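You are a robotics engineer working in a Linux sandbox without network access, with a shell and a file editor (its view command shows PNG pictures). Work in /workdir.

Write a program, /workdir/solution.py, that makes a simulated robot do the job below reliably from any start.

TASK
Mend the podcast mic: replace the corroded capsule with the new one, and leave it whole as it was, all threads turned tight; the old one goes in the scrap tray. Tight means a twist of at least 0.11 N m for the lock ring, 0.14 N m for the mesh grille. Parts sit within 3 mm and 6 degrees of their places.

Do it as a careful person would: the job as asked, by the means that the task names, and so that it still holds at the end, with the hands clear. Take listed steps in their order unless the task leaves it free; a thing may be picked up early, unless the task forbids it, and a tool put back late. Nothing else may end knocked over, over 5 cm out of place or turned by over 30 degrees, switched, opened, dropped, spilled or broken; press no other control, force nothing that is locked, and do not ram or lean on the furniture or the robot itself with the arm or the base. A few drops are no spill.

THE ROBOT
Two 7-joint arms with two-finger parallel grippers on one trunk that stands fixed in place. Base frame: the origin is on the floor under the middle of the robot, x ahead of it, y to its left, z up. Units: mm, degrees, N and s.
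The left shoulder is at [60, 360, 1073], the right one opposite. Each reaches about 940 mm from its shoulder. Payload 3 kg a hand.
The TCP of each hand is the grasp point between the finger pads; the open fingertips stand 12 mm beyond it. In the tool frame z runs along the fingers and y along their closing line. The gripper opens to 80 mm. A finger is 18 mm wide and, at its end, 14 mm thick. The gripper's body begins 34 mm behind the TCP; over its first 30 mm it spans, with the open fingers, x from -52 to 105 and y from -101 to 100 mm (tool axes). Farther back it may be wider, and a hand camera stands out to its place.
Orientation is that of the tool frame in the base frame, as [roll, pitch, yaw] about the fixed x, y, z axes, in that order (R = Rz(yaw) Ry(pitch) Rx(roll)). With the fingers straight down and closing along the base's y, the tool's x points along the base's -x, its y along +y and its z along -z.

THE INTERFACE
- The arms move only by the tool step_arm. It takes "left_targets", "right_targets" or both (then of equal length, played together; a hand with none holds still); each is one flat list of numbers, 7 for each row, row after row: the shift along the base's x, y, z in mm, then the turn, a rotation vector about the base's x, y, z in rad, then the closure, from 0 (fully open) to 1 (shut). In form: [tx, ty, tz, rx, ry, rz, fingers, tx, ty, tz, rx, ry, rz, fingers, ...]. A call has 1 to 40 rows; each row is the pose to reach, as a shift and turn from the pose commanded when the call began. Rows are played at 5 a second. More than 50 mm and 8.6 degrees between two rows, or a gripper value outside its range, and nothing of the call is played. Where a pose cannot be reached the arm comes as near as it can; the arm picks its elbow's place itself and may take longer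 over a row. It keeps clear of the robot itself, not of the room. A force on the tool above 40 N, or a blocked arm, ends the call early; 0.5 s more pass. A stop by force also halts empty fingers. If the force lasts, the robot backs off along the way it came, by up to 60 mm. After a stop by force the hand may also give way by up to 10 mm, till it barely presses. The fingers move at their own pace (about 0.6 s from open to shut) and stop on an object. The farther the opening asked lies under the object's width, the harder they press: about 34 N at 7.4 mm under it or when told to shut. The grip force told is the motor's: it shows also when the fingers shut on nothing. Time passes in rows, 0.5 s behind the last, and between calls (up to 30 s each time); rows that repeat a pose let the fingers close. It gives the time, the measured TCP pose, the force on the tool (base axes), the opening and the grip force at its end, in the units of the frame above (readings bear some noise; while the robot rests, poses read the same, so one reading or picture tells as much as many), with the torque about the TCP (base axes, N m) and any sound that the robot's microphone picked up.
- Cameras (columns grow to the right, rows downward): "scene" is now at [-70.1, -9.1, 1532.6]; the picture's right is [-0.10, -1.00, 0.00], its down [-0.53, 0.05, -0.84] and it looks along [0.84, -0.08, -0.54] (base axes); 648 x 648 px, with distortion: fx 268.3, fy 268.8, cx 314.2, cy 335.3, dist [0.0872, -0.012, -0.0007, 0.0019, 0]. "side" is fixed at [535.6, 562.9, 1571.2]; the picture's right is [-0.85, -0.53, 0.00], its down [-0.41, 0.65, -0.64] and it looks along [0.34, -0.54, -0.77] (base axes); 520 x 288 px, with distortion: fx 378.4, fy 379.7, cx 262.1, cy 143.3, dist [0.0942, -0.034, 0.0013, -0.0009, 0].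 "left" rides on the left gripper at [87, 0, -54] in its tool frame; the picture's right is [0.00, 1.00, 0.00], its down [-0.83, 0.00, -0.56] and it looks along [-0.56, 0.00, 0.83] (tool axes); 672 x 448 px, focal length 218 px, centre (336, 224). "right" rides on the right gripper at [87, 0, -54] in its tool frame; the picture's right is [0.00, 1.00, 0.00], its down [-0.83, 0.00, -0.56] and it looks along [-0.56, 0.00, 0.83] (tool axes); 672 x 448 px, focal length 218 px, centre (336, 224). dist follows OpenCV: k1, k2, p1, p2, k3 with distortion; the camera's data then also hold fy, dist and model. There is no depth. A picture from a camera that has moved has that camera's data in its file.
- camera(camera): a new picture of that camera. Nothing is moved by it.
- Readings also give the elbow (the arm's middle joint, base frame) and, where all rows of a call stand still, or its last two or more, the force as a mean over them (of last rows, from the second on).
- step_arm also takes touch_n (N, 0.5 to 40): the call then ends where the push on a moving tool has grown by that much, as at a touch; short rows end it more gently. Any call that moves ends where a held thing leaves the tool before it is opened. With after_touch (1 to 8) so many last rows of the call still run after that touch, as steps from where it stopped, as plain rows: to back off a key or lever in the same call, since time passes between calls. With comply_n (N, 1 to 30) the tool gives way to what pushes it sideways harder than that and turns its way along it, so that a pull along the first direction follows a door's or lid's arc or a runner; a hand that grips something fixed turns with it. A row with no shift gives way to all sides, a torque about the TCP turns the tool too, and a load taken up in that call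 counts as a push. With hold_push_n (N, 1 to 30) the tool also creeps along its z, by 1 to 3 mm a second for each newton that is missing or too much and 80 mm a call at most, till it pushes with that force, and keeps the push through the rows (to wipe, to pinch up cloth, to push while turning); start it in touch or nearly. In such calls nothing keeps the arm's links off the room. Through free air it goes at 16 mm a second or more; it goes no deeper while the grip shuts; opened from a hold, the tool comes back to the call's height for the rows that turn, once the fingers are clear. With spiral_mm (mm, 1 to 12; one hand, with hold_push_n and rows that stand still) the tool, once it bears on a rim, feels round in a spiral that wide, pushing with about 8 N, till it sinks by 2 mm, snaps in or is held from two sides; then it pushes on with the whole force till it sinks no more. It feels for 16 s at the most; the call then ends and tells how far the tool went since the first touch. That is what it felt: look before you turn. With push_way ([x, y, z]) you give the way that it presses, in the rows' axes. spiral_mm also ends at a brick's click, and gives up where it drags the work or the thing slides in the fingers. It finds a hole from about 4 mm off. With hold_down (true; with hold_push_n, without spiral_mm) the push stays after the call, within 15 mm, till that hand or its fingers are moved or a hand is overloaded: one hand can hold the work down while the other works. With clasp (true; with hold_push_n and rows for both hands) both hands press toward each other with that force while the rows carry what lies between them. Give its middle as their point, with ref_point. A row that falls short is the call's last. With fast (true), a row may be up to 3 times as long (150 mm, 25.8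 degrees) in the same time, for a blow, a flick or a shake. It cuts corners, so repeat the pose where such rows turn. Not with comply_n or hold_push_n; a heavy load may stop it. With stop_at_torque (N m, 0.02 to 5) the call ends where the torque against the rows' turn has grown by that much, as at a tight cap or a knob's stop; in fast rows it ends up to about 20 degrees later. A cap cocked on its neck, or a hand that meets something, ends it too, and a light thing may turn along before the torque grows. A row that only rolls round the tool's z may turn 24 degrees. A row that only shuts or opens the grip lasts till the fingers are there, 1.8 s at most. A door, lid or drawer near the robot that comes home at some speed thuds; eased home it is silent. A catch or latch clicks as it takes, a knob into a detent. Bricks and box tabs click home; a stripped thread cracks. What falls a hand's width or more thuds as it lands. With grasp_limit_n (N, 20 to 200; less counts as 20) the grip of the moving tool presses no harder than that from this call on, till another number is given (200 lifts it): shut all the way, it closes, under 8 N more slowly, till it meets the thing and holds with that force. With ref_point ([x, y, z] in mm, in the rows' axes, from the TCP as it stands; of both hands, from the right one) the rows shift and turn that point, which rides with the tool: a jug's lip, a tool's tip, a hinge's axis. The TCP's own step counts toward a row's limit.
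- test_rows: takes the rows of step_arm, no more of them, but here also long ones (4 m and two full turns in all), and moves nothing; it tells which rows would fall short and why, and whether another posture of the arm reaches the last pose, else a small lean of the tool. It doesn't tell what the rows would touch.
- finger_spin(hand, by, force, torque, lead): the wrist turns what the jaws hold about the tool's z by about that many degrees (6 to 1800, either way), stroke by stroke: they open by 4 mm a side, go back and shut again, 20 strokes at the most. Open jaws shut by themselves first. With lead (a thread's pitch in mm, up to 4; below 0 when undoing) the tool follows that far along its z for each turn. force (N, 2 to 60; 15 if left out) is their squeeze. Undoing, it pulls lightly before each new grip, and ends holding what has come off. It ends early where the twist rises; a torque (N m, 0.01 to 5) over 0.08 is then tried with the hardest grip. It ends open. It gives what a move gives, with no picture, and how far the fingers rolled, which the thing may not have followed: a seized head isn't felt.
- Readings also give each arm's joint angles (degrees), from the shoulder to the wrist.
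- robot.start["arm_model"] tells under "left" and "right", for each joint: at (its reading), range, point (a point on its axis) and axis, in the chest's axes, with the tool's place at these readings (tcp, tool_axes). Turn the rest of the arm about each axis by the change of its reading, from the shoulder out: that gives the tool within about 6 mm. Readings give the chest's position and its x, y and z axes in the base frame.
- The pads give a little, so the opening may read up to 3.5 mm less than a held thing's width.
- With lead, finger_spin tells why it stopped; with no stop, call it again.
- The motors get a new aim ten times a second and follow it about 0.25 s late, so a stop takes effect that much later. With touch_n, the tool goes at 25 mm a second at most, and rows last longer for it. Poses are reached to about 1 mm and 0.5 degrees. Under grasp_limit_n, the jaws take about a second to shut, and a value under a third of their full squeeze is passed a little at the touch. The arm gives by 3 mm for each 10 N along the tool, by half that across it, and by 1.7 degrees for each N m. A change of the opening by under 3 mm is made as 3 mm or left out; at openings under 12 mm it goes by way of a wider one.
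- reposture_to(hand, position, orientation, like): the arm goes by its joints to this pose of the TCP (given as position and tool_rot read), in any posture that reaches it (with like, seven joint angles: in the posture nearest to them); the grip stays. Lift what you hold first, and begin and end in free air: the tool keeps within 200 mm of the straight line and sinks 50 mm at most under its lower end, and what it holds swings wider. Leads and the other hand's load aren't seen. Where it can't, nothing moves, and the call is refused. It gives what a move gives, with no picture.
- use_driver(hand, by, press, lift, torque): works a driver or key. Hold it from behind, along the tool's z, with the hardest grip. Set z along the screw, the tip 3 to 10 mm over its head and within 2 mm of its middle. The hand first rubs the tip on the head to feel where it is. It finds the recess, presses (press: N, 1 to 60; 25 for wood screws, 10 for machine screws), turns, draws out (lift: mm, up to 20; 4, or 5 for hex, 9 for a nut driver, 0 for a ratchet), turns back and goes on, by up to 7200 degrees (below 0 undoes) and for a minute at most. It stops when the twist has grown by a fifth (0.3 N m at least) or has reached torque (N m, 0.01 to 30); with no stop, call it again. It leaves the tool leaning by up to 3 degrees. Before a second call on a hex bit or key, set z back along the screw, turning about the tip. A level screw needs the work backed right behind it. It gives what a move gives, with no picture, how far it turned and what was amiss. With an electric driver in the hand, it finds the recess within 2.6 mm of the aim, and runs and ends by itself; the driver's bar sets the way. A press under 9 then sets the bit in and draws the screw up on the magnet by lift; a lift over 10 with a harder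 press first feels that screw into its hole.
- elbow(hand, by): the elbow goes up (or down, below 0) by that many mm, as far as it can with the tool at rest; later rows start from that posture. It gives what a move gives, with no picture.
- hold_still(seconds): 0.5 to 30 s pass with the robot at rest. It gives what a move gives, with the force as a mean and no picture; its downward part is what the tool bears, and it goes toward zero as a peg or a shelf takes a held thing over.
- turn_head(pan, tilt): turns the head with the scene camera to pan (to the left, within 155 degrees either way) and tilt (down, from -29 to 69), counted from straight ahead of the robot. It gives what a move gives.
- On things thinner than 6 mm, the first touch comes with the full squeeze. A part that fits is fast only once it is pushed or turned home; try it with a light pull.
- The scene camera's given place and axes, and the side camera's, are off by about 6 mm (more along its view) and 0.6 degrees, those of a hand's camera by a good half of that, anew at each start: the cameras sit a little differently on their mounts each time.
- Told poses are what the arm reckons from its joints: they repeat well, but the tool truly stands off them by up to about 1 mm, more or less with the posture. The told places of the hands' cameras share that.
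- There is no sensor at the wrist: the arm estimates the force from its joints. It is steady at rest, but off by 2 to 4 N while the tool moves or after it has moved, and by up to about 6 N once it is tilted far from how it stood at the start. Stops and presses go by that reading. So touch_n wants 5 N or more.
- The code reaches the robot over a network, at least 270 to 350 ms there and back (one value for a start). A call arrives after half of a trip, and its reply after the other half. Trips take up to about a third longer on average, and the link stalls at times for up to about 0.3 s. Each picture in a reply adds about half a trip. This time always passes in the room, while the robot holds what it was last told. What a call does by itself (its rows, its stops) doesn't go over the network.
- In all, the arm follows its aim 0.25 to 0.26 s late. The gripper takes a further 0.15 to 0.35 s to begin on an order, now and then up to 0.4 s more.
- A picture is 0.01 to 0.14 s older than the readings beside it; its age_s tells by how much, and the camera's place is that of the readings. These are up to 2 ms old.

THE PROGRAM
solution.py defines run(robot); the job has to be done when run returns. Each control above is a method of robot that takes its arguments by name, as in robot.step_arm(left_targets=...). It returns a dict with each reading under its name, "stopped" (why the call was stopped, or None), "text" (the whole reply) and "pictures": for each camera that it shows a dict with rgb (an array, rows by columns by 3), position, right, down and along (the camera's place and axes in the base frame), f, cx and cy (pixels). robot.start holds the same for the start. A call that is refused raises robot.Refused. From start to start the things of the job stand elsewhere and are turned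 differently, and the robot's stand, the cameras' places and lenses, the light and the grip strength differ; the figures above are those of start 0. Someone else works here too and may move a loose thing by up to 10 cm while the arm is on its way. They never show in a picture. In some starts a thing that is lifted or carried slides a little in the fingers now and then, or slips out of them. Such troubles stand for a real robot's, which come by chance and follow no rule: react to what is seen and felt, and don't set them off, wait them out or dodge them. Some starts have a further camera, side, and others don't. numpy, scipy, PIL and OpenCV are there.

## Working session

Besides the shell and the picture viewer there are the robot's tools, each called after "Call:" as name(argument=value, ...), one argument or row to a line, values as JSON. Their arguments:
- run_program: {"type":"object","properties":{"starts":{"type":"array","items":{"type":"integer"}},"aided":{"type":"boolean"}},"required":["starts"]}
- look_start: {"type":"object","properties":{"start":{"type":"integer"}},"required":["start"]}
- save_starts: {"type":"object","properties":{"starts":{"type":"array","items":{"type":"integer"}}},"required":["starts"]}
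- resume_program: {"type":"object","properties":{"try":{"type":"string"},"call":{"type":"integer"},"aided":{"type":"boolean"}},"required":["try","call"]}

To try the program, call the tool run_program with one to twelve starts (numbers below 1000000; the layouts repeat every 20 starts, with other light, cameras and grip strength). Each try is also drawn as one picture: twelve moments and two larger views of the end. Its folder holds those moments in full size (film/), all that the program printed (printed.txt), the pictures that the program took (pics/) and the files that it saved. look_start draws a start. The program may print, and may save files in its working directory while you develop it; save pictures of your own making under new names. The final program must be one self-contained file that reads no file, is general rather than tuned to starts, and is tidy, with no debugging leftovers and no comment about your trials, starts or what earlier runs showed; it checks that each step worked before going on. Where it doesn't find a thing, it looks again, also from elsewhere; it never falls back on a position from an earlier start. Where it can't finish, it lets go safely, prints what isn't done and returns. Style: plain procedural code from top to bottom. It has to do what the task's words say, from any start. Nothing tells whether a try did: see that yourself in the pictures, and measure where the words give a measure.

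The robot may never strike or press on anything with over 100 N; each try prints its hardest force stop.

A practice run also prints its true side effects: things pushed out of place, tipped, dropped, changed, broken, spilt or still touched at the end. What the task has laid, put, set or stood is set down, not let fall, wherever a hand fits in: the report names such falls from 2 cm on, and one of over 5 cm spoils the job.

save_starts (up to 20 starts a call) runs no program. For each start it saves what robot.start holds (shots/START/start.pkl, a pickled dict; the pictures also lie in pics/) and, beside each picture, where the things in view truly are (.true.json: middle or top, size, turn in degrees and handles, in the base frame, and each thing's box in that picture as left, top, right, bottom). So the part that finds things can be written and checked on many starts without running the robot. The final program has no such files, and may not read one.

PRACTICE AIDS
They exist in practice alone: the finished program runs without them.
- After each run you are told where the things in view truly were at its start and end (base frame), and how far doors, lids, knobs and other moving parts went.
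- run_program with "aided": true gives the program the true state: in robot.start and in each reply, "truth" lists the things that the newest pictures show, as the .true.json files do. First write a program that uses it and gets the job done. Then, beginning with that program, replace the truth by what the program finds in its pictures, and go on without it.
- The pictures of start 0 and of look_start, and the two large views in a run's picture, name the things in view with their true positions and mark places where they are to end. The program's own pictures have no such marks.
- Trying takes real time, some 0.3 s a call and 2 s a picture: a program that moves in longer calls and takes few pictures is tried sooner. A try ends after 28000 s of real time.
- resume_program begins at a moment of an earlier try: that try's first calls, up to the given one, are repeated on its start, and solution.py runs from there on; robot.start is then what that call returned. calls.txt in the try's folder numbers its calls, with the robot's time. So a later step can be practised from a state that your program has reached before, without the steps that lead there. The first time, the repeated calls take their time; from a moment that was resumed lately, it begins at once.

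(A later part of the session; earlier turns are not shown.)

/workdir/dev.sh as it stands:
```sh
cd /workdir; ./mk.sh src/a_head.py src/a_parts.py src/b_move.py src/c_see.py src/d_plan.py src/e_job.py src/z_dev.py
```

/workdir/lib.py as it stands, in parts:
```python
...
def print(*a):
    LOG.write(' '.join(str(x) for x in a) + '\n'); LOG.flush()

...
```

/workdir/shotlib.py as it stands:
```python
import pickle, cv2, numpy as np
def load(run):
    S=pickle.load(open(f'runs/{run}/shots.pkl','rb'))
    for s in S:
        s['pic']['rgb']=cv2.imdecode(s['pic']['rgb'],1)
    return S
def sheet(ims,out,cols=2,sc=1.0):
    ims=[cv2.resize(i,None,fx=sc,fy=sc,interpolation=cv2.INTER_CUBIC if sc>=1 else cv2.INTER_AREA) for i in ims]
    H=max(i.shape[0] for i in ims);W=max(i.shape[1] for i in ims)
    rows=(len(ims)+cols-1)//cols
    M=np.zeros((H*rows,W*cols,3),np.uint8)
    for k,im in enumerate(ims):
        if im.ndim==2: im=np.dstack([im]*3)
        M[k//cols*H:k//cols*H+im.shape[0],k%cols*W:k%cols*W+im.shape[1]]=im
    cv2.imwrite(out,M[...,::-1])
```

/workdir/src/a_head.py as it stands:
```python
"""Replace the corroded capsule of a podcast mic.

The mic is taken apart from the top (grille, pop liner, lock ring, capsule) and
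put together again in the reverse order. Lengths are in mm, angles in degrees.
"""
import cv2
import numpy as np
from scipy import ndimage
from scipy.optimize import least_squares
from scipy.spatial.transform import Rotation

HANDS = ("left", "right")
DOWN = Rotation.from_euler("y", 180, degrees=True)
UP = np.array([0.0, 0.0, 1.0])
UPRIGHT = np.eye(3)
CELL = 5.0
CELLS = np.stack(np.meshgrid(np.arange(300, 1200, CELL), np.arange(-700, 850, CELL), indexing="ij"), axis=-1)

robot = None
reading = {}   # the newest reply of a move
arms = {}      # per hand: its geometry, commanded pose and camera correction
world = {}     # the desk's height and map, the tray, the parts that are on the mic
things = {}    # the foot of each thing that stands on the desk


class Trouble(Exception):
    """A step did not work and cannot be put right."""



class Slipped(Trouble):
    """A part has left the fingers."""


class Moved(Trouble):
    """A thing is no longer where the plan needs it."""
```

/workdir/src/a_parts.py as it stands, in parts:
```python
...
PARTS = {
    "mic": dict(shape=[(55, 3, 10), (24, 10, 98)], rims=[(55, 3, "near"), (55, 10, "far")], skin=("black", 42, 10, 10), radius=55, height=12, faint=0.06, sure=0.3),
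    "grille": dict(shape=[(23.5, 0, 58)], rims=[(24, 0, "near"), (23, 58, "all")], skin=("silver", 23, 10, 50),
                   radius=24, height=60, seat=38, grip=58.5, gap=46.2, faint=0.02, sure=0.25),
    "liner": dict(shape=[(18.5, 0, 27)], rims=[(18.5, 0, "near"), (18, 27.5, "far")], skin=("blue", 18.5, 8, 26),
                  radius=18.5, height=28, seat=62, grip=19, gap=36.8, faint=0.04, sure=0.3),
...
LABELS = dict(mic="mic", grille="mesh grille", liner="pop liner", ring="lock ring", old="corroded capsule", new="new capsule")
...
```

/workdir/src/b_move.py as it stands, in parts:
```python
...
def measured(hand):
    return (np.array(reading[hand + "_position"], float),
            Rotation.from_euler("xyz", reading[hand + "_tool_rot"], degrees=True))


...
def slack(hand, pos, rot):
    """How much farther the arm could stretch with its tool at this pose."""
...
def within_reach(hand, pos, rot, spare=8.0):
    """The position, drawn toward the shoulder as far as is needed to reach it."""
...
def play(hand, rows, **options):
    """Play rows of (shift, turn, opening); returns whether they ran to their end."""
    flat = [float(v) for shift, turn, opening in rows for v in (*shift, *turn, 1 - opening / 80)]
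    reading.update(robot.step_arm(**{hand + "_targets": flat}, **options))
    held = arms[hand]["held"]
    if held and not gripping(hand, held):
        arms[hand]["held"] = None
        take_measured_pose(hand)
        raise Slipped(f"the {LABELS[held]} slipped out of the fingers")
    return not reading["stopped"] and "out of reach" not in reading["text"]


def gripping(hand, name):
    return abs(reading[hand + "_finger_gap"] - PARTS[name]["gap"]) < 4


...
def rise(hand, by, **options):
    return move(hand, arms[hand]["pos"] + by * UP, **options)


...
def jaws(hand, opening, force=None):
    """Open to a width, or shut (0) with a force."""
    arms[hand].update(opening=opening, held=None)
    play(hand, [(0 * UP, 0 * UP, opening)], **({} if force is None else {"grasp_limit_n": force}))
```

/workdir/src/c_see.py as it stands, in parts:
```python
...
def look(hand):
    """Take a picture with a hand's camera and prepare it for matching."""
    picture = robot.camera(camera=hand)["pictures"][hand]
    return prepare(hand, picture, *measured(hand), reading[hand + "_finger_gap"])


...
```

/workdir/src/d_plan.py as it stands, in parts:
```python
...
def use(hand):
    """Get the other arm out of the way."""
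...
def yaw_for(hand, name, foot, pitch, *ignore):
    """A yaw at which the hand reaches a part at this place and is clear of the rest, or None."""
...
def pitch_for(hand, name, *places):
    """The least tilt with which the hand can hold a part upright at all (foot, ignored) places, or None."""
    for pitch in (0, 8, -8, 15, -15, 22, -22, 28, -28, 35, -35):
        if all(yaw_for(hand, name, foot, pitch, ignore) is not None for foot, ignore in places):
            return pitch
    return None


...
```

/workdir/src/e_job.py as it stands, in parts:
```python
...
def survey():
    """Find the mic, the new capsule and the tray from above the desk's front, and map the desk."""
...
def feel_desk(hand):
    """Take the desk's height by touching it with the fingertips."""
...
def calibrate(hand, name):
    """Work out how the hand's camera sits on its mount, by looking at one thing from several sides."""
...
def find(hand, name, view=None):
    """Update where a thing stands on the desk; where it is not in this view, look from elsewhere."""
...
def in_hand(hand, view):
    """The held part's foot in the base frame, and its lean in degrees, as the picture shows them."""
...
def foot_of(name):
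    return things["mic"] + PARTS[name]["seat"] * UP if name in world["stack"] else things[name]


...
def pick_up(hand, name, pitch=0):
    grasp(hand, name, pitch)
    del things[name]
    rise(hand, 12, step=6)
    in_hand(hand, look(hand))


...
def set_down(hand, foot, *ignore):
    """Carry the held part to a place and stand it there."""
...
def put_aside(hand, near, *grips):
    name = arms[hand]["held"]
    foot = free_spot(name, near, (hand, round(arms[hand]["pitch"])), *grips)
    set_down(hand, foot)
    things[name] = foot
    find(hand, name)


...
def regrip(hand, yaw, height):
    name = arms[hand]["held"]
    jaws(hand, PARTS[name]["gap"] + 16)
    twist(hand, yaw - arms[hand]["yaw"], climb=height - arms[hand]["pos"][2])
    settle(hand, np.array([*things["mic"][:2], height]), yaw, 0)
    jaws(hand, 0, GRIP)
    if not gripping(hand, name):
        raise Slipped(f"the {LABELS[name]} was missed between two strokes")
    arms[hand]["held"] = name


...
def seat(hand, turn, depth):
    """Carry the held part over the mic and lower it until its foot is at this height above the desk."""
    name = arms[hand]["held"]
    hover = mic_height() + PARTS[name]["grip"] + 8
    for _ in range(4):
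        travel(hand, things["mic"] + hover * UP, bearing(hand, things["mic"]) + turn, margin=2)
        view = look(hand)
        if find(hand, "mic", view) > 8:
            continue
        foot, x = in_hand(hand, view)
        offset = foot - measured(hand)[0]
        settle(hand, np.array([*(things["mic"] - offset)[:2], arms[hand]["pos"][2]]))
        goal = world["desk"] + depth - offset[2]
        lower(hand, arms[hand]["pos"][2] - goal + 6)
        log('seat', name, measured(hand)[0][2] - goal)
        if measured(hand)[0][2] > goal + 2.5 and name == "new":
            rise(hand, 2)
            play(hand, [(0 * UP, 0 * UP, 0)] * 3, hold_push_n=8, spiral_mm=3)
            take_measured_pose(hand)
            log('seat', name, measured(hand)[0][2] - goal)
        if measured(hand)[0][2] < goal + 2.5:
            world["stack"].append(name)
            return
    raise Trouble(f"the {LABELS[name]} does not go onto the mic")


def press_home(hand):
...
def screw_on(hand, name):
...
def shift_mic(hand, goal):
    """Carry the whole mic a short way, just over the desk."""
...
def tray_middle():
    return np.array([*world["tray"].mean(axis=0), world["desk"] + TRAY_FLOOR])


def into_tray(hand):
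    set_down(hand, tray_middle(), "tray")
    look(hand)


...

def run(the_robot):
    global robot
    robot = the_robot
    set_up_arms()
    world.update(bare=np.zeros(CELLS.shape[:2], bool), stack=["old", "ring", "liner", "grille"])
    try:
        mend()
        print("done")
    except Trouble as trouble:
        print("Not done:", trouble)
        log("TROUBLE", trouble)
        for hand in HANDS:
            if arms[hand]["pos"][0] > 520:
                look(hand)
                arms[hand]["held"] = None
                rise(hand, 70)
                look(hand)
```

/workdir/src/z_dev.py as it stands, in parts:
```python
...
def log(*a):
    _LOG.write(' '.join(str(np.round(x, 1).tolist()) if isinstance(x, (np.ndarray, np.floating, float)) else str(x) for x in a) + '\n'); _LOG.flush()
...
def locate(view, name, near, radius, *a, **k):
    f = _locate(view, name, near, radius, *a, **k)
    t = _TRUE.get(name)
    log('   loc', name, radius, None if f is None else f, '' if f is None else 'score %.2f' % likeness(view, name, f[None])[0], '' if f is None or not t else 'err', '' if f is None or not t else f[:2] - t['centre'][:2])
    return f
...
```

```bash
cd /workdir; cat > LL <<'E'
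#!/usr/bin/env python3
# compact log: LL run [regex to keep] [from call] [to call]
import sys,re,glob
d=sorted(glob.glob(f'/workdir/runs/{sys.argv[1]}*'))[-1]
pat=sys.argv[2] if len(sys.argv)>2 else '.'
a=int(sys.argv[3]) if len(sys.argv)>3 else 0; b=int(sys.argv[4]) if len(sys.argv)>4 else 1e9
n=0
for l in open(d+'/log.txt'):
    m=re.match(r'#(\d+) ',l)
    if m: n=int(m.group(1))
    if not a<=n<=b or not re.search(pat,l): continue
    l=l.rstrip().replace(', ',',')
    m=re.match(r'#(\d+) [\d.]+ (\S*) (\w) (\S+) \[(\S+),(\S+),(\S+)\] F (\S+) Mz (\S+) gap (\S+) \S+ j (\S+) (\S+) (\S+) (.*)',l)
    if m:
        g=m.groups(); ex=re.sub(r'\{.*?\}','',g[13]); ex=re.sub(r' \(\w+ hand\): the force on the tool changed.*','t',ex)
        l=f"#{g[0]} {'<'.join(x[:7] for x in g[1].split('<')[:2])} {g[2]}{g[3]} y{float(g[6]):.0f} F{g[7]} M{g[8]} g{g[9]} {ex.strip()[:90]}"
    print(l.replace('.0,',',').replace('.0]',']')[:210])
E
chmod +x LL; ./LL 023 'comes_free|lift|inhand|seat|screw_on|press|turned|TROUB|CRASH|: \[|err' 55 | grep -v "regrip\|loc mic"
```

```text
#56 117.5 rise<comes_free<unscrew l [677.8,37.7,841.4] [179.9,0,-132.6] F [-1.9,-2,1] Mz -0.1 gap 46.9 27.5 j -2 91 73
#57 119.1 rise<comes_free<unscrew l [677.7,37.9,842.5] [179.9,0,-132.6] F [-1.9,-2.1,0.7] Mz -0.1 gap 46.9 27.3 j -2 91 73
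#58 121.3 comes_free<unscrew l [677.4,38.1,849.4] [179.9,0,-132.6] F [-2.2,-2.2,0.8] Mz -0.0 gap 46.9 27.7 j -2 91 73
#59 cam8 l comes_free<unscrew
lift -0.1
#60 124.5 rise<lift_off<unscrew l [678.1,37.9,899.7] [179.9,0,-132.6] F [0,-0.6,-0.1] Mz 0.1 gap 46.9 27.0 j -2 91 73
#63 cam9 l set_down<put_aside {'grille': [635,-94,781,-33,1]}
   inhand grille [-1.6,1.8,-0.9,-0.4] [634.6,-94.9,753.6] [635,-94,750,1]
   loc grille 10 [633.6,-94.7,741.2] score 0.56 err [-0.4,-0.7]
#78 152.4 rise<comes_free<pull_off l [677.5,37.7,823.5] [179.9,0.1,152.6] F [-0.8,-0.8,0.7] Mz -0.1 gap 36.5 27.9 j 9 91 5
#79 154.1 rise<comes_free<pull_off l [677.4,37.9,824.4] [179.9,0.1,152.6] F [-0.4,-1.1,0.5] Mz -0.1 gap 36.5 28.2 j 9 91 5
#80 156.3 comes_free<pull_off l [677,38,830.1] [179.9,0.1,152.6] F [-0.2,-1.2,0] Mz -0.1 gap 36.9 29.3 j 10 91 5
#81 cam13 l comes_free<pull_off
lift 0.3
#82 158.5 rise<lift_off<pull_off l [676.9,37.9,849.6] [179.9,0,152.6] F [-0.3,-0.9,-0.4] Mz -0.0 gap 36.9 29.1 j 10 91 5
#85 cam14 l set_down<put_aside {'liner': [645,175,776,-74,0]}
   inhand liner [2.3,-1.8,-0.8,-0.1] [647,172.9,761.8] [645,175,762,0]
   loc liner 10 [644,174.2,741.2] score 0.65 err [-1,-0.8]
#95 cam16 l find<grasp {'old': [678,38,803,-69,0]}
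#125 240.3 rise<comes_free<unscrew l [678.1,38.2,807.9] [179.8,0,-132.5] F [0.3,0.3,-0.1] Mz -0.0 gap 36.3 26.8 j -6 90 71
#126 241.9 rise<comes_free<unscrew l [678.3,37.9,808.8] [179.8,0,-132.5] F [0.1,0.8,-0.3] Mz 0.0 gap 36.3 27.5 j -6 90 71
#127 244.1 comes_free<unscrew l [678.3,38.1,814.6] [179.8,0,-132.5] F [0.2,0,-0.3] Mz -0.0 gap 36.3 26.9 j -6 90 71
#128 cam18 l comes_free<unscrew
lift -0.0
#129 246.8 rise<lift_off<unscrew l [677.8,38.2,845.3] [179.8,0,-132.6] F [0.2,-0.2,0.4] Mz -0.0 gap 36.3 28.1 j -6 91 71
#132 cam19 l set_down<put_aside {'ring': [784,104,758,-11,0]}
   inhand ring [-0.2,1.2,0.2,-0.8] [784.6,103.6,753.1] [784,104,751,0]
   loc ring 10 [785.7,103.9,741.2] score 0.75 err [0.7,-1.1]
#146 274.1 rise<comes_free<pull_off l [677.9,38.2,815.2] [-179.8,0,152.6] F [-0.3,0.4,1.4] Mz 0.0 gap 21.9 27.9 j 7 90 4
#147 275.7 rise<comes_free<pull_off l [677.9,38.2,816.2] [-179.8,0,152.6] F [-0.2,0.6,1.1] Mz -0.0 gap 21.9 27.8 j 7 90 4
#148 277.9 comes_free<pull_off l [678,38.1,821.9] [-179.8,0,152.6] F [-0.2,0.4,-0.3] Mz -0.1 gap 21.9 28.1 j 7 90 4
#149 cam23 l comes_free<pull_off
lift 0.3
#150 279.9 rise<lift_off<pull_off l [677.8,38.3,834] [-179.8,0,152.6] F [-0.8,0.5,-0.1] Mz -0.1 gap 21.9 27.6 j 7 91 3
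   inhand old [-9.3,5.5,-15.1,-1] [613.4,-173.1,803.6] [615,-175,796,0]
   loc old 10 [615.3,-176.4,741.2] score 0.66 err [0.3,-1.4]
   loc old 25 [617.4,-175.3,741.2] score 0.55 err [2.4,-0.3]
   loc old 25 [615.1,-174.1,741.2] score 0.59 err [0.1,0.9]
   loc old 25 [615.4,-175.5,741.2] score 0.54 err [0.4,-0.5]
   loc old 25 [616.7,-175.1,741.2] score 0.47 err [1.7,-0.1]
   loc old 4 [615.7,-174.9,741.2] score 0.52 err [0.7,0.1]
   loc old 4 [615.5,-174.8,741.2] score 0.62 err [0.5,0.2]
   loc old 4 [615.8,-174.4,741.2] score 0.56 err [0.8,0.6]
   loc old 4 [615.9,-174.7,741.2] score 0.62 err [0.9,0.3]
   loc old 10 [616.5,-174.1,741.2] score 0.58 err [1.5,0.9]
   loc old 6 [617.5,-173.1,741.2] score 0.47 err [2.5,1.9]
   inhand old [0.2,0,0.4,0.5] [617.1,-172.6,752.7] [615,-174,751,1]
TROUBLE the corroded capsule slipped out of the fingers
```

```bash
cd /workdir; ./LL 023 . 150 157;  ./LL 023 . 180 ; grep "^#18[6-7]" runs/023_start3/log.txt | cut -c150-; python3 -c "
from shotlib import *
S=load('023_start3')
sheet([s['pic']['rgb'][::-1,::-1] for s in (S[24],S[-3],S[-2],S[-1])],'pics/a.png',2,0.8)"
```

```text
#150 279.9 rise<lift_off<pull_off l [677.8,38.3,834] [-179.8,0,152.6] F [-0.8,0.5,-0.1] Mz -0.1 gap 21.9 27.6 j 7 91 3
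#151 281.1 travel<set_down<put_aside l [677.8,38.4,836.9] [-179.8,0,152.6] F [-1,0.5,-0.5] Mz -0.1 gap 21.9 27.7 j 7 91 3
#152 285.1 travel<set_down<put_aside l [614.9,-174.7,825.1] [179.9,0,105.9] F [-0.5,0.8,1.1] Mz 0.0 gap 21.9 28.3 j 15 62 -23
#153 cam24 l set_down<put_aside
   inhand old [-9.3,5.5,-15.1,-1] [613.4,-173.1,803.6] [615,-175,796,0]
#154 rise<lower l[615.1,-175.3,776.4] y106 F[-0.4,-1,0.5] M0.1 g21.9 
#155 rise<lower l[615.4,-175.2,768.5] y106 F[-1,-0.5,0.8] M0.1 g21.9 ["STOP 9t
#156 292.6 jaws<let_go<set_down l [615.4,-175.2,768.4] [179.9,-0.1,106] F [-0.8,-0.7,0.4] Mz 0.2 gap 35.9 0.1 j 14 59 -23
#157 294.1 rise<let_go<set_down l [615.1,-175.3,808.6] [179.9,-0.1,106] F [-0.7,-0.9,-0.5] Mz -0.2 gap 35.9 0.1 j 15 61 -23
#180 rise<lower r[616,-173.8,770.3] y-146 F[-0.1,1.4,1.4] M0.1 g48.1 
#181 cam31 r grasp<pick_up
   loc old 6 [617.5,-173.1,741.2] score 0.47 err [2.5,1.9]
#182 347.0 settle<grasp<pick_up r [616.9,-172.9,770.5] [179.6,8.1,-146.3] F [-0.8,0.6,0.8] Mz 0.1 gap 48.1 0.0 j 2 122 -20
#183 jaws<grasp r[616.9,-172.9,770.5] y-146 F[-0.8,0.7,0.9] M0.1 g21.1 
#184 350.4 rise<pick_up r [617.4,-173.1,781.9] [179.6,8.1,-146.3] F [-0.7,0.7,-1.7] Mz 0.0 gap 21.1 27.3 j 2 122 -20
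#185 cam32 r pick_up
   inhand old [0.2,0,0.4,0.5] [617.1,-172.6,752.7] [615,-174,751,1]
#186 352.1 travel<set_down<into_tray r [617,-173.1,786.5] [179.6,8.1,-146.3] F [-0.5,0.4,-2.1] Mz 0.0 gap 21.1 27.7 j 2 123 -20
#187 travel<set_dow r[683.5,-162.4,789.3] y-162 F[-2.6,0.4,-0.7] M0.1 g14.4 ['STOP 5 (right hand): the held thing left the tool; M']
TROUBLE the corroded capsule slipped out of the fingers
#188 cam33 r
#189 355.7 rise r [683.2,-162.4,859] [-179.9,8.2,-162.1] F [-0.8,0.3,-1.2] Mz -0.0 gap 0.0 30.4 j -5 110 -3
#190 cam34 r

ht hand): the held thing left the tool; M']
```

View /workdir/pics/a.png

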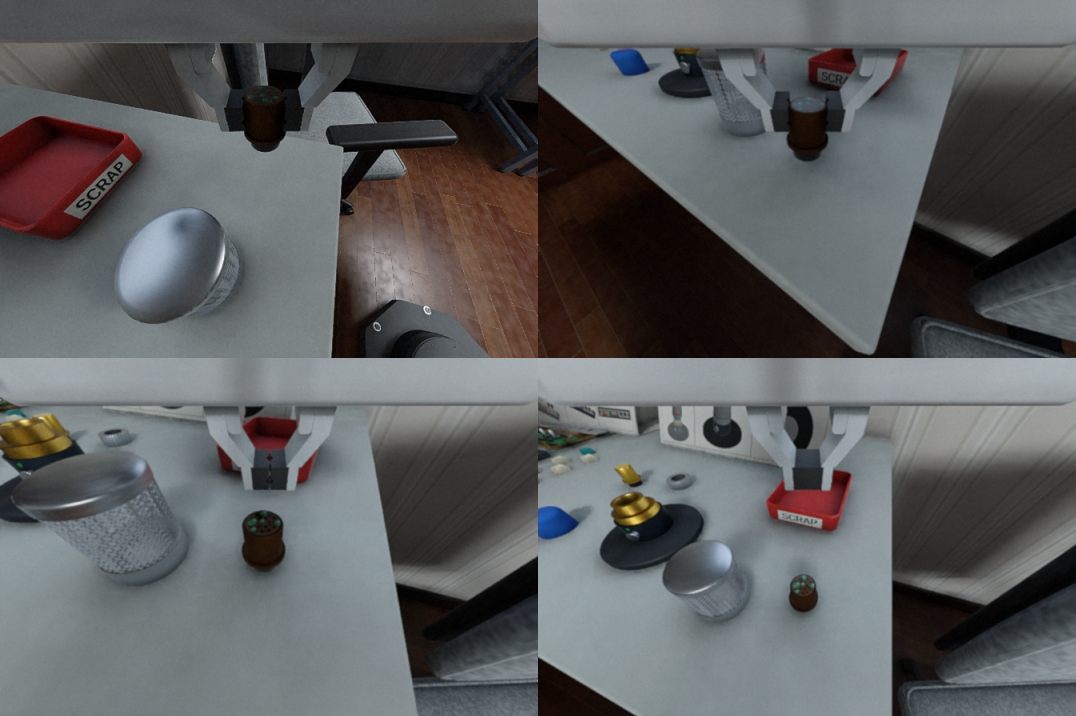

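```bash
cd /workdir; python3 - <<'E'
s=open('src/e_job.py').read()
i=s.index('def into_tray(')
s=s[:i]+'''def other(hand):
    return HANDS[1 - HANDS.index(hand)]


def best_grip(hand, name, *places):
    """The hand and the tilt that suit these places best, or None; the given hand is preferred."""
    grips = [(h, pitch_for(h, name, *places)) for h in HANDS]
    grips = [grip for grip in grips if grip[1] is not None]
    return min(grips, key=lambda grip: abs(grip[1]) + 15 * (grip[0] != hand), default=None)


def scrap(hand):
    """Take the corroded capsule to the tray, or to a place from which the other hand can."""
    on_mic = "old" in world["stack"]
    start, goal = (foot_of("old"), "mic" if on_mic else None), (tray_middle(), "tray")
    grip = best_grip(hand, "old", start, goal)
    take = pull_off if on_mic else pick_up
    if grip:
        take(grip[0], "old", grip[1])
        set_down(grip[0], *goal)
        look(grip[0])
    else:
        giver, taker = best_grip(hand, "old", start), best_grip(hand, "old", goal)
        take(giver[0], "old", giver[1])
        put_aside(giver[0], (start[0] + goal[0]) / 2, taker)


def fit(hand, name):
    """Put a part on the mic, or first bring it to where the working hand can take it upright."""
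    if yaw_for(hand, name, things[name], 0) is None:
        start = things[name]
        fetcher, pitch = best_grip(hand, name, (start, None))
        pick_up(fetcher, name, pitch)
        put_aside(fetcher, (things["mic"] + start) / 2, (hand, 0))
        return
    pick_up(hand, name)
    if name in ("ring", "grille"):
        screw_on(hand, name)
    else:
        seat(hand, 0, PARTS[name]["seat"])
        press_home(hand)


def recover(hand, name):
    where = arms[hand]["pos"]
    look(hand)
    rise(hand, 60)
    jaws(hand, 80)
    view = look(hand)
    if name in world["stack"]:
        world["stack"].remove(name)
    if locate(view, name, things["mic"] + PARTS[name]["seat"] * UP, 4) is not None and name != "new" and "new" not in world["stack"]:
        world["stack"].append(name)
        return
    things[name] = np.array([*where[:2], world["desk"]])
    find(hand, name, view)


def mend():
    survey()
    hand = max(HANDS, key=lambda h: slack(h, things["mic"], DOWN))
    use(hand)
    feel_desk(hand)
    calibrate(hand, "mic")
    stack, home = world["stack"], None
    for _ in range(40):
        try:
            near = within_reach(hand, things["mic"] + 60 * UP, DOWN, 25) - 60 * UP
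            if np.linalg.norm(near - things["mic"]) > 8 and "old" in stack and "grille" in stack:
                home = things["mic"]
                shift_mic(hand, near)
            elif "old" in stack and stack[-1] != "old":
                (pull_off if stack[-1] == "liner" else unscrew)(hand, stack[-1])
                put_aside(hand, things["mic"])
            elif "old" in stack or "old" in things:
                scrap(hand)
            elif len(stack) < 4:
                fit(hand, ("new", "ring", "liner", "grille")[len(stack)])
            elif home is not None:
                shift_mic(hand, home)
                home = None
            else:
                break
        except Slipped as slip:
            log("SLIP", slip)
            recover(*slip.args[1:])
        except Moved as moved:
            log("MOVED", moved)
    look(hand)
    use(other(hand))


'''+s[s.index('def run('):]
s=s.replace('''raise Slipped(f"the {LABELS[name]} was missed between two strokes")''','''raise Slipped(f"the {LABELS[name]} was missed between two strokes", hand, name)''')
s=s.replace('''        foot, x = in_hand(hand, view)
        offset = foot - measured(hand)[0]
''','''        foot, x = in_hand(hand, view)
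        offset = -PARTS[name]["grip"] * UP
''')
open('src/e_job.py','w').write(s)
s=open('src/b_move.py').read()
s=s.replace('''slipped out of the fingers")''','''slipped out of the fingers", hand, held)''')
s=s.replace('if held and not gripping(hand, held):','if held and ("left the tool" in str(reading["stopped"]) or not gripping(hand, held)):')
open('src/b_move.py','w').write(s)
E
./dev.sh
```

```text
(no output)
```

Call:
run_program(
  starts=[3,0],
  aided=true,
)

```text
start 3: the program ran to its end; ended at 437 s after 234 calls; force stops 0; side effects: pod ring is still touched; picture: runs/024_start3/film.png
truly, at the start (base frame, mm): podcast mic middle [678.0, 38.0, 768.0], turned -70.0 degrees; new capsule middle [760.0, 182.0, 757.0], turned 155.0 degrees; pop liner middle [678.0, 38.0, 816.0], turned -70.0 degrees; lock ring middle [678.0, 38.0, 795.0], turned -70.0 degrees; mesh grille middle [678.0, 38.0, 808.0], turned -70.0 degrees; pod scrap top [810.0, -130.0, 744.0], turned -90.0 degrees; scrap tray middle [810.0, -130.0, 754.0], turned -90.0 degrees; cream keycap middle [675.0, 410.0, 746.0], turned -90.0 degrees; pink keycap middle [700.0, 362.0, 746.0], turned -90.0 degrees; pink keycap middle [725.0, 410.0, 746.0], turned -90.0 degrees; cream keycap middle [750.0, 362.0, 746.0], turned -90.0 degrees; black knob middle [670.0, 515.0, 748.0], turned -90.0 degrees; cream keycap middle [775.0, 410.0, 746.0], turned -90.0 degrees; cream keycap middle [800.0, 362.0, 746.0], turned -90.0 degrees
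truly, at the end (base frame, mm): podcast mic middle [678.0, 38.0, 768.0], turned -69.0 degrees; new capsule middle [677.0, 38.0, 803.0], turned 127.0 degrees; pop liner middle [674.0, 162.0, 754.0], turned 91.0 degrees; lock ring middle [676.0, 37.0, 885.0], turned 61.0 degrees; mesh grille middle [635.0, -95.0, 770.0], turned -34.0 degrees; corroded capsule middle [818.0, -140.0, 761.0], turned -55.0 degrees; pod scrap top [810.0, -130.0, 744.0], turned -90.0 degrees; scrap tray middle [810.0, -130.0, 754.0], turned -90.0 degrees; microphone leaflet middle [1000.0, 79.0, 873.0], turned -94.0 degrees; pink keycap middle [700.0, 362.0, 746.0], turned -90.0 degrees; cream keycap middle [750.0, 362.0, 746.0], turned -90.0 degrees; cream keycap middle [800.0, 362.0, 746.0], turned -90.0 degrees; cream keycap middle [675.0, 410.0, 746.0], turned -90.0 degrees; pink keycap middle [725.0, 410.0, 746.0], turned -90.0 degrees; teal keycap middle [825.0, 410.0, 746.0], turned -90.0 degrees
Not done: the lock ring does not go onto the mic

start 0: the program ran to its end; ended at 513 s after 283 calls; force stops 0; side effects: pod ring is still touched; picture: runs/024_start0/film.png
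truly, at the start (base frame, mm): podcast mic middle [829.0, 137.0, 768.0], turned -48.0 degrees; new capsule middle [844.0, 271.0, 757.0], turned 54.0 degrees; pop liner middle [829.0, 137.0, 816.0], turned -48.0 degrees; mesh grille middle [829.0, 137.0, 808.0], turned -48.0 degrees; pod scrap top [860.0, -30.0, 744.0], turned -90.0 degrees; scrap tray middle [860.0, -30.0, 754.0], turned -90.0 degrees; pink keycap middle [750.0, 462.0, 746.0], turned -90.0 degrees; cream keycap middle [725.0, 510.0, 746.0], turned -90.0 degrees
truly, at the end (base frame, mm): podcast mic middle [808.0, 141.0, 768.0], turned -47.0 degrees; new capsule middle [808.0, 141.0, 803.0], turned 14.0 degrees; pop liner middle [684.0, 75.0, 754.0], turned -41.0 degrees; lock ring middle [807.0, 139.0, 886.0], turned 73.0 degrees; mesh grille middle [694.0, 225.0, 770.0], turned 1.0 degrees; corroded capsule middle [854.0, -29.0, 761.0], turned -67.0 degrees; pod scrap top [860.0, -30.0, 744.0], turned -90.0 degrees; scrap tray middle [860.0, -30.0, 754.0], turned -90.0 degrees; microphone leaflet middle [1061.0, 196.0, 873.0], turned -88.0 degrees; cream keycap middle [800.0, 462.0, 746.0], turned -90.0 degrees; pink keycap middle [750.0, 462.0, 746.0], turned -90.0 degrees; pink keycap middle [775.0, 510.0, 746.0], turned -90.0 degrees; cream keycap middle [725.0, 510.0, 746.0], turned -90.0 degrees
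Not done: the lock ring does not go onto the mic
```

```bash
cd /workdir; ./LL 024_start3 'seat|press|SLIP|MOVED|inhand|cam.*\[' 190 222; echo; ./LL 024_start0 'SLIP|MOVED|^seat|lower<seat|lift |press|inhand' | cut -c1-130; python3 -c "
from shotlib import *
ims=[]
for r in ('024_start3','024_start0'):
    S=load(r); ims+=[s['pic']['rgb'][::-1,::-1][40:300,220:450] for s in S[-5:-1]]
sheet(ims,'pics/a.png',4,1.3)"
```

```text
#190 365.7 travel<seat<fit l [677.4,38.6,832.8] [179.8,0.1,152.6] F [0,-0.7,-0.2] Mz -0.0 gap 21.3 27.1 j 9 91 5
#191 cam34 l seat<fit {'new': [678,38,821,126,0]}
   inhand new [-0.7,2.2,0.6,-0.1] [676.5,39,807] [678,38,804,0]
#192 367.4 settle<seat<fit l [677.4,37.4,832.9] [179.8,0.2,152.7] F [-0.2,-1.1,0.2] Mz -0.0 gap 21.3 27.0 j 9 91 5
#193 rise<lower l[677.3,37.7,815.2] y153 F[0.5,-0.6,1] M0.0 g21.3 ["STOP 16t
seat new 0.0
#194 374.0 rise<press_home<fit l [677.4,37.7,815.2] [179.9,0.2,152.6] F [-5.7,3,16] Mz -0.0 gap 21.3 27.4 j 8 90 5
#195 375.9 rise<press_home<fit l [677.4,37.7,815.2] [179.8,0.2,152.7] F [0.4,-0.7,1.1] Mz 0.0 gap 21.3 27.2 j 8 91 5
#196 376.9 rise<press_home<fit l [677.2,38,815.9] [179.8,0.2,152.7] F [0.4,-0.6,0] Mz -0.0 gap 21.3 27.6 j 8 91 5
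#197 377.9 rise<press_home<fit l [677.4,37.8,815.1] [179.8,0.2,152.7] F [0.6,-1.1,0.3] Mz 0.0 gap 21.3 27.0 j 8 91 5
#198 380.6 rise<press_home<fit l [677.6,37.8,815] [179.8,0.3,152.6] F [-6.1,2.9,15.1] Mz -0.0 gap 21.3 27.0 j 8 90 5
#199 382.4 rise<press_home<fit l [677.6,37.8,815] [179.8,0.2,152.7] F [0.7,-1,0.6] Mz 0.0 gap 21.3 27.1 j 8 90 5
#200 383.9 jaws<let_go<press_home l [677.6,37.8,815] [179.8,0.2,152.7] F [0.6,-0.9,0.3] Mz 0.0 gap 36.3 0.0 j 8 90 5
#201 385.3 rise<let_go<press_home l [677.4,38.3,855.5] [179.8,0.2,152.7] F [-0.9,-0.6,0.6] Mz -0.1 gap 36.3 0.1 j 9 91 5
   inhand ring [-1.3,1.1,-0.2,0.2] [785.4,105.2,754] [785,105,752,0]
#213 404.5 travel<seat<screw_on l [677.3,38.6,843] [179.9,0,-132.8] F [0.2,-1.2,1.1] Mz 0.0 gap 35.7 27.1 j -5 91 72
#214 cam38 l seat<screw_on {'ring': [676,37,835,58,0]}
   inhand ring [-2.1,1.4,0.2,0.4] [675.5,37.3,829.9] [676,37,828,0]
#215 406.1 settle<seat<screw_on l [676.9,37.8,843.2] [-180,0.1,-132.4] F [-0.4,-1.2,1.5] Mz -0.1 gap 35.7 27.0 j -5 91 72
#216 rise<lower l[677.9,36.9,822.9] y-132 F[-0.4,-1,0.5] M0.0 g35.5 ["STOP 17t
seat ring 16.2
#217 411.4 travel<seat<screw_on l [676.3,37.8,842] [-179.8,0.2,-132.4] F [-1,-0.5,0.5] Mz -0.0 gap 35.5 26.2 j -5 92 72
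#218 412.5 travel<seat<screw_on l [676.6,37.5,843.6] [-179.7,0.2,-132.3] F [-0.9,-1,0.7] Mz -0.0 gap 35.5 26.0 j -5 91 72
#219 cam39 l seat<screw_on
   inhand ring [-1.7,1,-7,0.6] [676.2,37.9,830.2] [676,37,826,7]
#220 414.1 settle<seat<screw_on l [676.6,37.5,843.5] [-179.7,0.2,-132.3] F [-0.9,-0.8,0.9] Mz -0.0 gap 35.5 26.3 j -5 91 72
#221 rise<lower l[677.3,37.5,822.9] y-132 F[-0.7,-1.2,1] M-0.0 g35.5 ["STOP 17t
seat ring 16.2
#222 419.5 travel<seat<screw_on l [677.1,37.5,842.8] [-179.7,0.2,-132.3] F [-1,-2,-0.3] Mz -0.1 gap 35.5 25.7 j -5 91 72

lift 0.6
   inhand grille [-1.7,1.4,-0.1,0.7] [693.8,225.9,753.1] [694,225,750,0]
lift 0.3
   inhand liner [1.9,-1.1,-0.6,-0.1] [687.4,75.5,761.8] [685,76,762,0]
lift 0.6
   inhand ring [0.2,0.9,0.3,0.4] [715.3,-14.4,752.8] [714,-15,750,0]
lift 0.4
   inhand old [0.3,0.5,-0.3,0.1] [675.8,-74.4,768.9] [675,-75,767,1]
   inhand old [2.2,-0.4,0.6,0.2] [676.7,-74.5,753.2] [675,-76,752,0]
   inhand old [2.8,-0.9,-0.2,0.3] [855.5,-27.8,781.7] [853,-30,781,0]
   inhand new [-1.6,1.3,-0.4,0.3] [843.9,272,754.7] [844,272,752,0]
   inhand new [3.7,-1.5,1,0.2] [797.9,334.6,749.3] [794,334,750,0]
   inhand new [1.6,-0.9,0.7,0.4] [796.1,335.4,752.5] [794,335,752,0]
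   inhand new [-0.7,1,0.9,0.1] [807.6,142.3,806.3] [808,141,804,0]
#241 rise<lower l[808.7,141.7,815.6] y164 F[0,0.2,3.4] M0.0 g21.2 ["STOP 15t
seat new 0.2
#242 450.1 rise<press_home<fit l [809.5,141.6,815.4] [179.7,0.1,163.9] F [-4.3,1.7,16] Mz 0.0 gap 21.2 28.8 j 8 57 3
#243 452.0 rise<press_home<fit l [809,141.7,815.5] [179.9,-0.1,163.8] F [-0.4,0.4,3.5] Mz 0.0 gap 21.2 27.9 j 8 57 3
#244 453.0 rise<press_home<fit l [809,141.9,816.3] [179.9,-0.1,163.8] F [0.2,0.2,1.5] Mz -0.1 gap 21.2 28.2 j 8 57 3
#245 454.0 rise<press_home<fit l [808.8,141.7,815.6] [179.9,-0.1,163.8] F [0.1,0.1,1.5] Mz -0.1 gap 21.2 28.6 j 8 57 3
#246 456.7 rise<press_home<fit l [809.3,141.5,815.5] [179.8,0.2,163.9] F [-2.7,1,13.5] Mz -0.1 gap 21.2 28.6 j 8 57 3
#247 458.5 rise<press_home<fit l [808.8,141.6,815.5] [179.9,-0.1,163.8] F [-0.6,0,2.5] Mz -0.1 gap 21.2 29.2 j 8 57 3
#248 459.7 jaws<let_go<press_home l [808.7,141.5,815.5] [179.9,-0.2,163.8] F [0,-0.3,1.7] Mz -0.1 gap 36.1 0.1 j 8 57 3
#249 461.2 rise<let_go<press_home l [809,142,856.2] [179.9,-0.1,163.8] F [1,-0.7,-0.5] Mz -0.1 gap 36.1 0.1 j 8 58 3
   inhand ring [-1.7,0.7,-0.1,0.2] [715.6,-14.5,754.1] [714,-15,752,0]
   inhand ring [-2.2,0.8,0.3,0.5] [807.3,140.2,829.9] [807,140,828,0]
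#264 rise<lower l[809.6,141,825.1] y-122 F[0.9,-0.7,2.7] M-0.1 g35.4 ["STOP 15t
seat ring 18.2
   inhand ring [-2.2,0.8,0.3,0.4] [807.5,139.7,829.8] [807,139,827,0]
#269 rise<lower l[809.5,141.3,825] y-122 F[-0.8,-0.9,1] M0.0 g35.4 ["STOP 15t
seat ring 18.1
   inhand ring [-2.8,0.8,0.3,0.5] [807.4,138.9,830.2] [807,139,828,0]
#275 rise<lower l[809.1,141.1,825] y-122 F[-1,-0.1,1.7] M0.2 g35.4 ["STOP 15t
seat ring 18.1
   inhand ring [-2.1,1.1,0.2,0.6] [806.7,139,830.2] [807,139,828,0]
#280 rise<lower l[809.2,141.7,824.8] y-122 F[-0.9,0.3,1.5] M0.1 g35.4 ["STOP 15t
seat ring 17.9
```

View /workdir/pics/a.png

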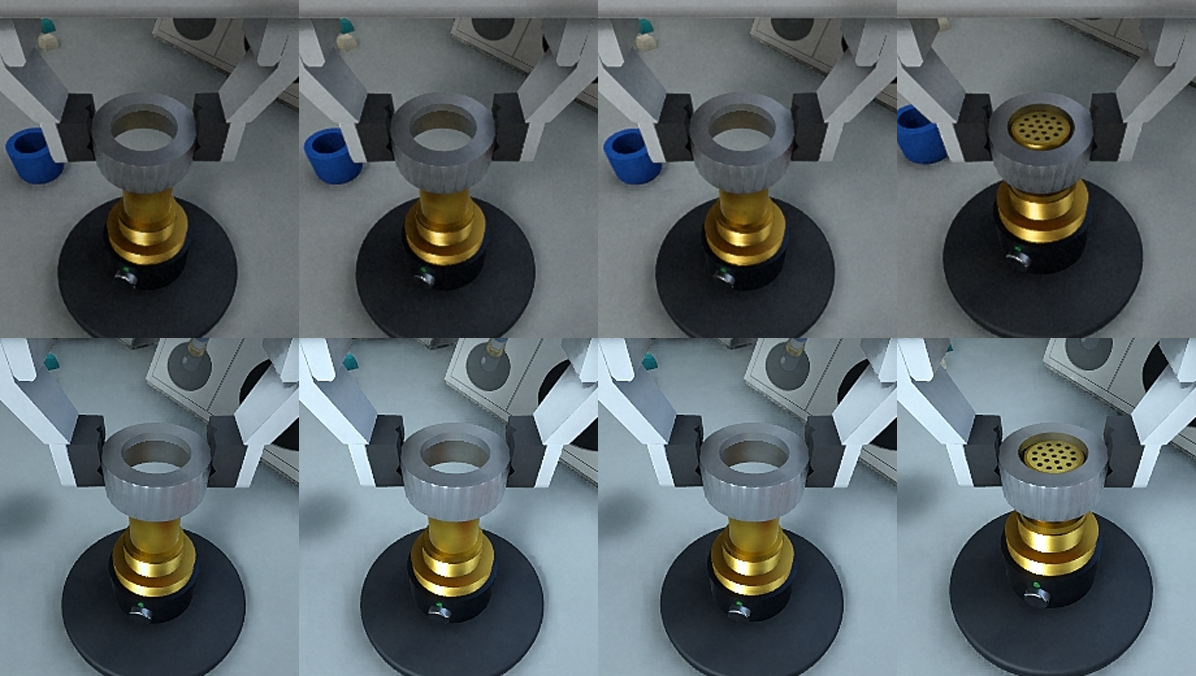

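```bash
cd /workdir; ./LL 024_start3 "liner'|SLIP|MOVED|heard"; ./LL 024_start3 . 150 189 | grep -v "calibrate\|loc old" | cut -c1-150
```

```text
SLIP ('the pop liner slipped out of the fingers','left','liner')
#150 297.7 travel<grasp<pull_off r [678.5,39,860] [179.9,8.1,-146.9] F [-1.9,0.9,-0.2] Mz -0.0 gap 80.0 0.0 j 6 87 3
#151 299.2 jaws<grasp<pull_off r [678.2,39.5,859.1] [179.8,8,-147] F [-1.5,0.3,0.1] Mz 0.0 gap 48.1 0.0 j 6 87 3
#152 cam25 r find<grasp
   loc mic 10 [677.9,38.6,741.2] score 0.74 err [-0.1,0.6]
#153 300.8 grasp<pull_off<scrap r [678.2,39.5,859] [179.8,8,-147] F [-1.4,0.3,0.1] Mz 0.0 gap 48.1 0.0 j 6 87 3
#154 rise<lower r[677.8,38.9,816.5] y-147 F[-0.6,1.7,0.9] M0.0 g48.1 
#155 cam26 r grasp<pull_off
   loc mic 6 [677.7,38.7,741.2] score 0.74 err [-0.3,0.7]
#156 305.1 settle<grasp<pull_off r [677.7,38.9,816.7] [179.8,8,-147] F [-0.6,1.7,0.9] Mz 0.0 gap 48.1 0.2 j 5 87 3
#157 jaws<grasp r[677.7,38.8,816.6] y-147 F[-0.7,1.8,0.9] M0.1 g21.1 
#158 308.8 rise<comes_free<pull_off r [677.9,38.8,817.5] [179.8,8,-147] F [-0.9,2,0.1] Mz 0.0 gap 21.1 26.9 j 5 87 3
#159 310.4 rise<comes_free<pull_off r [677.8,38.8,818.5] [179.8,8,-147] F [-0.9,2,-0.6] Mz -0.0 gap 21.1 26.4 j 5 87 3
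#160 312.6 comes_free<pull_off<scrap r [677.7,38.7,824.3] [179.8,8,-147] F [-1.1,1,-1.8] Mz -0.1 gap 21.1 26.5 j 6 87 3
#161 cam27 r comes_free<pull_off {'old': [677,39,811,-69,0]}
lift 0.7
#162 314.6 rise<lift_off<pull_off r [677.3,38.8,836.1] [179.8,8,-147] F [-0.5,0.1,-0.9] Mz 0.0 gap 21.1 26.3 j 6 87 3
#163 315.7 travel<set_down<scrap r [677.4,39,839.2] [179.8,8,-147] F [-1.1,-0.2,-0.9] Mz 0.0 gap 21.1 26.7 j 6 87 3
#164 319.7 travel<set_down<scrap r [818.8,-138.6,811.8] [-180,8.1,-133.4] F [-0.7,0.1,-0.4] Mz -0.0 gap 21.1 26.8 j 10 64 -29
#165 cam28 r set_down<scrap {'old': [819,-140,798,-55,0]}
   inhand old [-1,1.6,-1.1,-0.7] [819,-139.3,784.2] [819,-140,781,0]
#166 rise<lower r[819,-139.3,782.5] y-134 F[-0.3,-0.8,0.8] M0.0 g21.1 
#167 rise<lower r[819.7,-139.2,774.3] y-134 F[-0.6,-1.3,0.8] M0.0 g21.1 ["STOP 9t
#168 326.5 jaws<let_go<set_down r [818.7,-139.3,774.6] [-180,8.1,-133.5] F [0.1,-1,0.6] Mz 0.0 gap 36.1 0.2 j 9 62 -29
#169 327.9 rise<let_go<set_down r [818.6,-139.1,815.6] [-180,8.1,-133.5] F [-0.9,0.4,-1.2] Mz 0.1 gap 36.1 0.0 j 10 64 -29
#170 cam29 r scrap
#171 330.2 travel<use<grasp r [818.7,-139.2,901.1] [-179.9,8.1,-133.5] F [-0.2,-0.7,-0.7] Mz 0.1 gap 36.1 0.0 j 10 65 -29
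#172 331.4 travel<use<grasp r [818.6,-139.3,974.1] [-180,8.1,-133.5] F [-0.8,0.4,-0.4] Mz 0.0 gap 36.1 0.1 j 11 62 -29
#173 336.2 travel<use<grasp r [587.8,-326.8,980.1] [-180,3.1,-162.4] F [0,1,-0.3] Mz 0.3 gap 36.1 0.1 j 4 131 -14
#174 339.5 travel<use<grasp r [449.7,-440.1,1027.6] [-180,0.1,-179.7] F [0.9,1.2,-1.4] Mz 0.0 gap 36.1 0.0 j -2 149 -11
#175 344.4 travel<grasp<pick_up l [678,255.8,873] [179.9,0.2,-168.6] F [-1.7,-0.2,1] Mz 0.0 gap 49.8 0.1 j 0 110 21
#176 346.8 travel<grasp<pick_up l [768.7,183,812.3] [179.7,0.1,-164] F [-1.2,-0.5,0.9] Mz -0.1 gap 49.8 0.1 j 0 79 30
#177 348.3 jaws<grasp<pick_up l [768.6,183.2,812] [179.8,0.1,-164] F [-1.2,-0.6,1.2] Mz -0.1 gap 46.7 0.1 j 0 79 30
#178 cam30 l find<grasp
   loc new 10 [760.5,182,741.2] score 0.59 err [0.5,-0]
#179 350.4 travel<grasp<pick_up l [760.5,182.3,812.3] [-180,0.1,-179.1] F [-0.1,-0.9,1.7] Mz -0.1 gap 46.7 0.1 j 2 82 16
#180 351.4 jaws<grasp<pick_up l [760.4,182.3,812.1] [-180,0.1,-179.2] F [0,-0.9,1.6] Mz -0.1 gap 46.7 0.0 j 2 82 16
#181 cam31 l find<grasp
   loc new 10 [760.9,181.6,741.2] score 0.58 err [0.9,-0.4]
#182 353.1 grasp<pick_up<fit l [760.5,181.1,812.3] [-180,0.1,-179.2] F [-0.2,-0.9,1.8] Mz -0.1 gap 46.7 0.1 j 2 82 16
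#183 rise<lower l[760.8,181.2,768.8] y-179 F[-1,-1.3,2.1] M0.1 g46.7 
#184 cam32 l grasp<pick_up
   loc new 6 [760.3,181.8,741.2] score 0.62 err [0.3,-0.2]
#185 357.4 settle<grasp<pick_up l [760.8,181.3,769] [-180,0.1,-179.2] F [-0.8,-1.4,2.1] Mz 0.1 gap 46.7 0.1 j 2 80 16
#186 358.4 settle<grasp<pick_up l [759.7,182.4,768.9] [-180,0.1,-179.1] F [-0.7,-1.2,1.8] Mz 0.1 gap 46.7 0.1 j 2 81 16
#187 jaws<grasp l[759.7,182.3,768.9] y-179 F[-0.8,-0.9,1.6] M0.1 g21.3 
#188 361.9 rise<pick_up<fit l [759.7,181.9,781] [-180,0.1,-179.1] F [-1.9,-0.6,-0.8] Mz 0.0 gap 21.3 27.2 j 2 81 16
#189 cam33 l pick_up<fit
   inhand new [1.5,-0.6,-0,0.2] [761.2,182.1,752.4] [760,182,752,0]
```

```bash
cd /workdir; ./LL 024_start3 . 81 95 | cut -c1-190; python3 -c "
from shotlib import *
S=load('024_start3')
for k in (14,15):
  print([ (t['name'],t['centre'],t['tilt']) for t in S[k]['truth'] if 'liner' in t['name']])
sheet([S[k]['pic']['rgb'][::-1,::-1] for k in (14,15)],'pics/a.png',2,0.8)"
```

```text
#81 cam13 l comes_free<pull_off
lift 0.2
#82 159.7 rise<lift_off<pull_off l [677.2,37.9,849.6] [180,-0.1,152.3] F [0,-1,0.3] Mz 0.0 gap 36.9 28.9 j 10 91 5
#83 160.7 travel<set_down<put_aside l [677.3,38.3,853] [180,-0.1,152.3] F [-0.3,-0.6,0.1] Mz -0.0 gap 36.9 28.7 j 10 91 5
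#84 travel<set_dow l[662.8,97,853.2] y150 F[-0.8,-0.6,1] M-0.0 g8.6 ['STOP 5 (left hand): the held thing left the tool; M']
SLIP ('the pop liner slipped out of the fingers','left','liner')
#85 cam14 l recover {'old': [678,38,803,-69,0]}
#86 164.7 rise<recover l [662.7,97.6,913.7] [-179.9,0,150.4] F [-0.6,-0.4,0.4] Mz -0.0 gap 0.0 22.6 j 11 101 -1
#87 166.3 jaws<recover l [662.8,97.5,913.5] [-179.8,0,150.4] F [-0.7,-0.4,0.3] Mz -0.0 gap 80.0 0.0 j 11 101 -1
#88 cam15 l recover
   loc liner 4 None
   loc liner 10 None
   loc liner 150 [674.4,161.8,741.2] score 0.70 err [0.4,-0.2]
#89 171.8 travel<grasp<unscrew l [675.2,46.4,858] [-179.9,-0.1,8.5] F [-0.5,-0.3,0.1] Mz -0.0 gap 80.0 0.0 j 33 91 -127
#90 173.2 travel<grasp<unscrew l [677.8,38.1,858.4] [-179.8,-0.2,-12.5] F [-0.4,-1.1,-0.3] Mz -0.0 gap 80.0 0.0 j 37 90 -146
#91 174.9 jaws<grasp<unscrew l [677.6,38.1,858.3] [-179.8,-0.2,-12.4] F [-0.1,-0.8,-0.2] Mz 0.0 gap 61.6 0.0 j 37 90 -146
#92 cam16 l find<grasp
   loc mic 10 [677.4,37.8,741.2] score 0.72 err [-0.6,-0.2]
#93 176.5 grasp<unscrew l [677.6,38.1,858.3] [-179.8,-0.2,-12.4] F [-0.5,-1,-0.3] Mz -0.0 gap 61.6 0.2 j 37 90 -146
#94 rise<lower l[677.3,37.8,804] y-12 F[0.2,-0.4,1.8] M0.0 g61.6 
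#95 cam17 l grasp<unscrew
   loc mic 6 [677.7,37.8,741.2] score 0.69 err [-0.3,-0.2]
[('pop liner', [674.0, 162.0, 754.0], 180)]
[('pop liner', [674.0, 162.0, 754.0], 180)]
```

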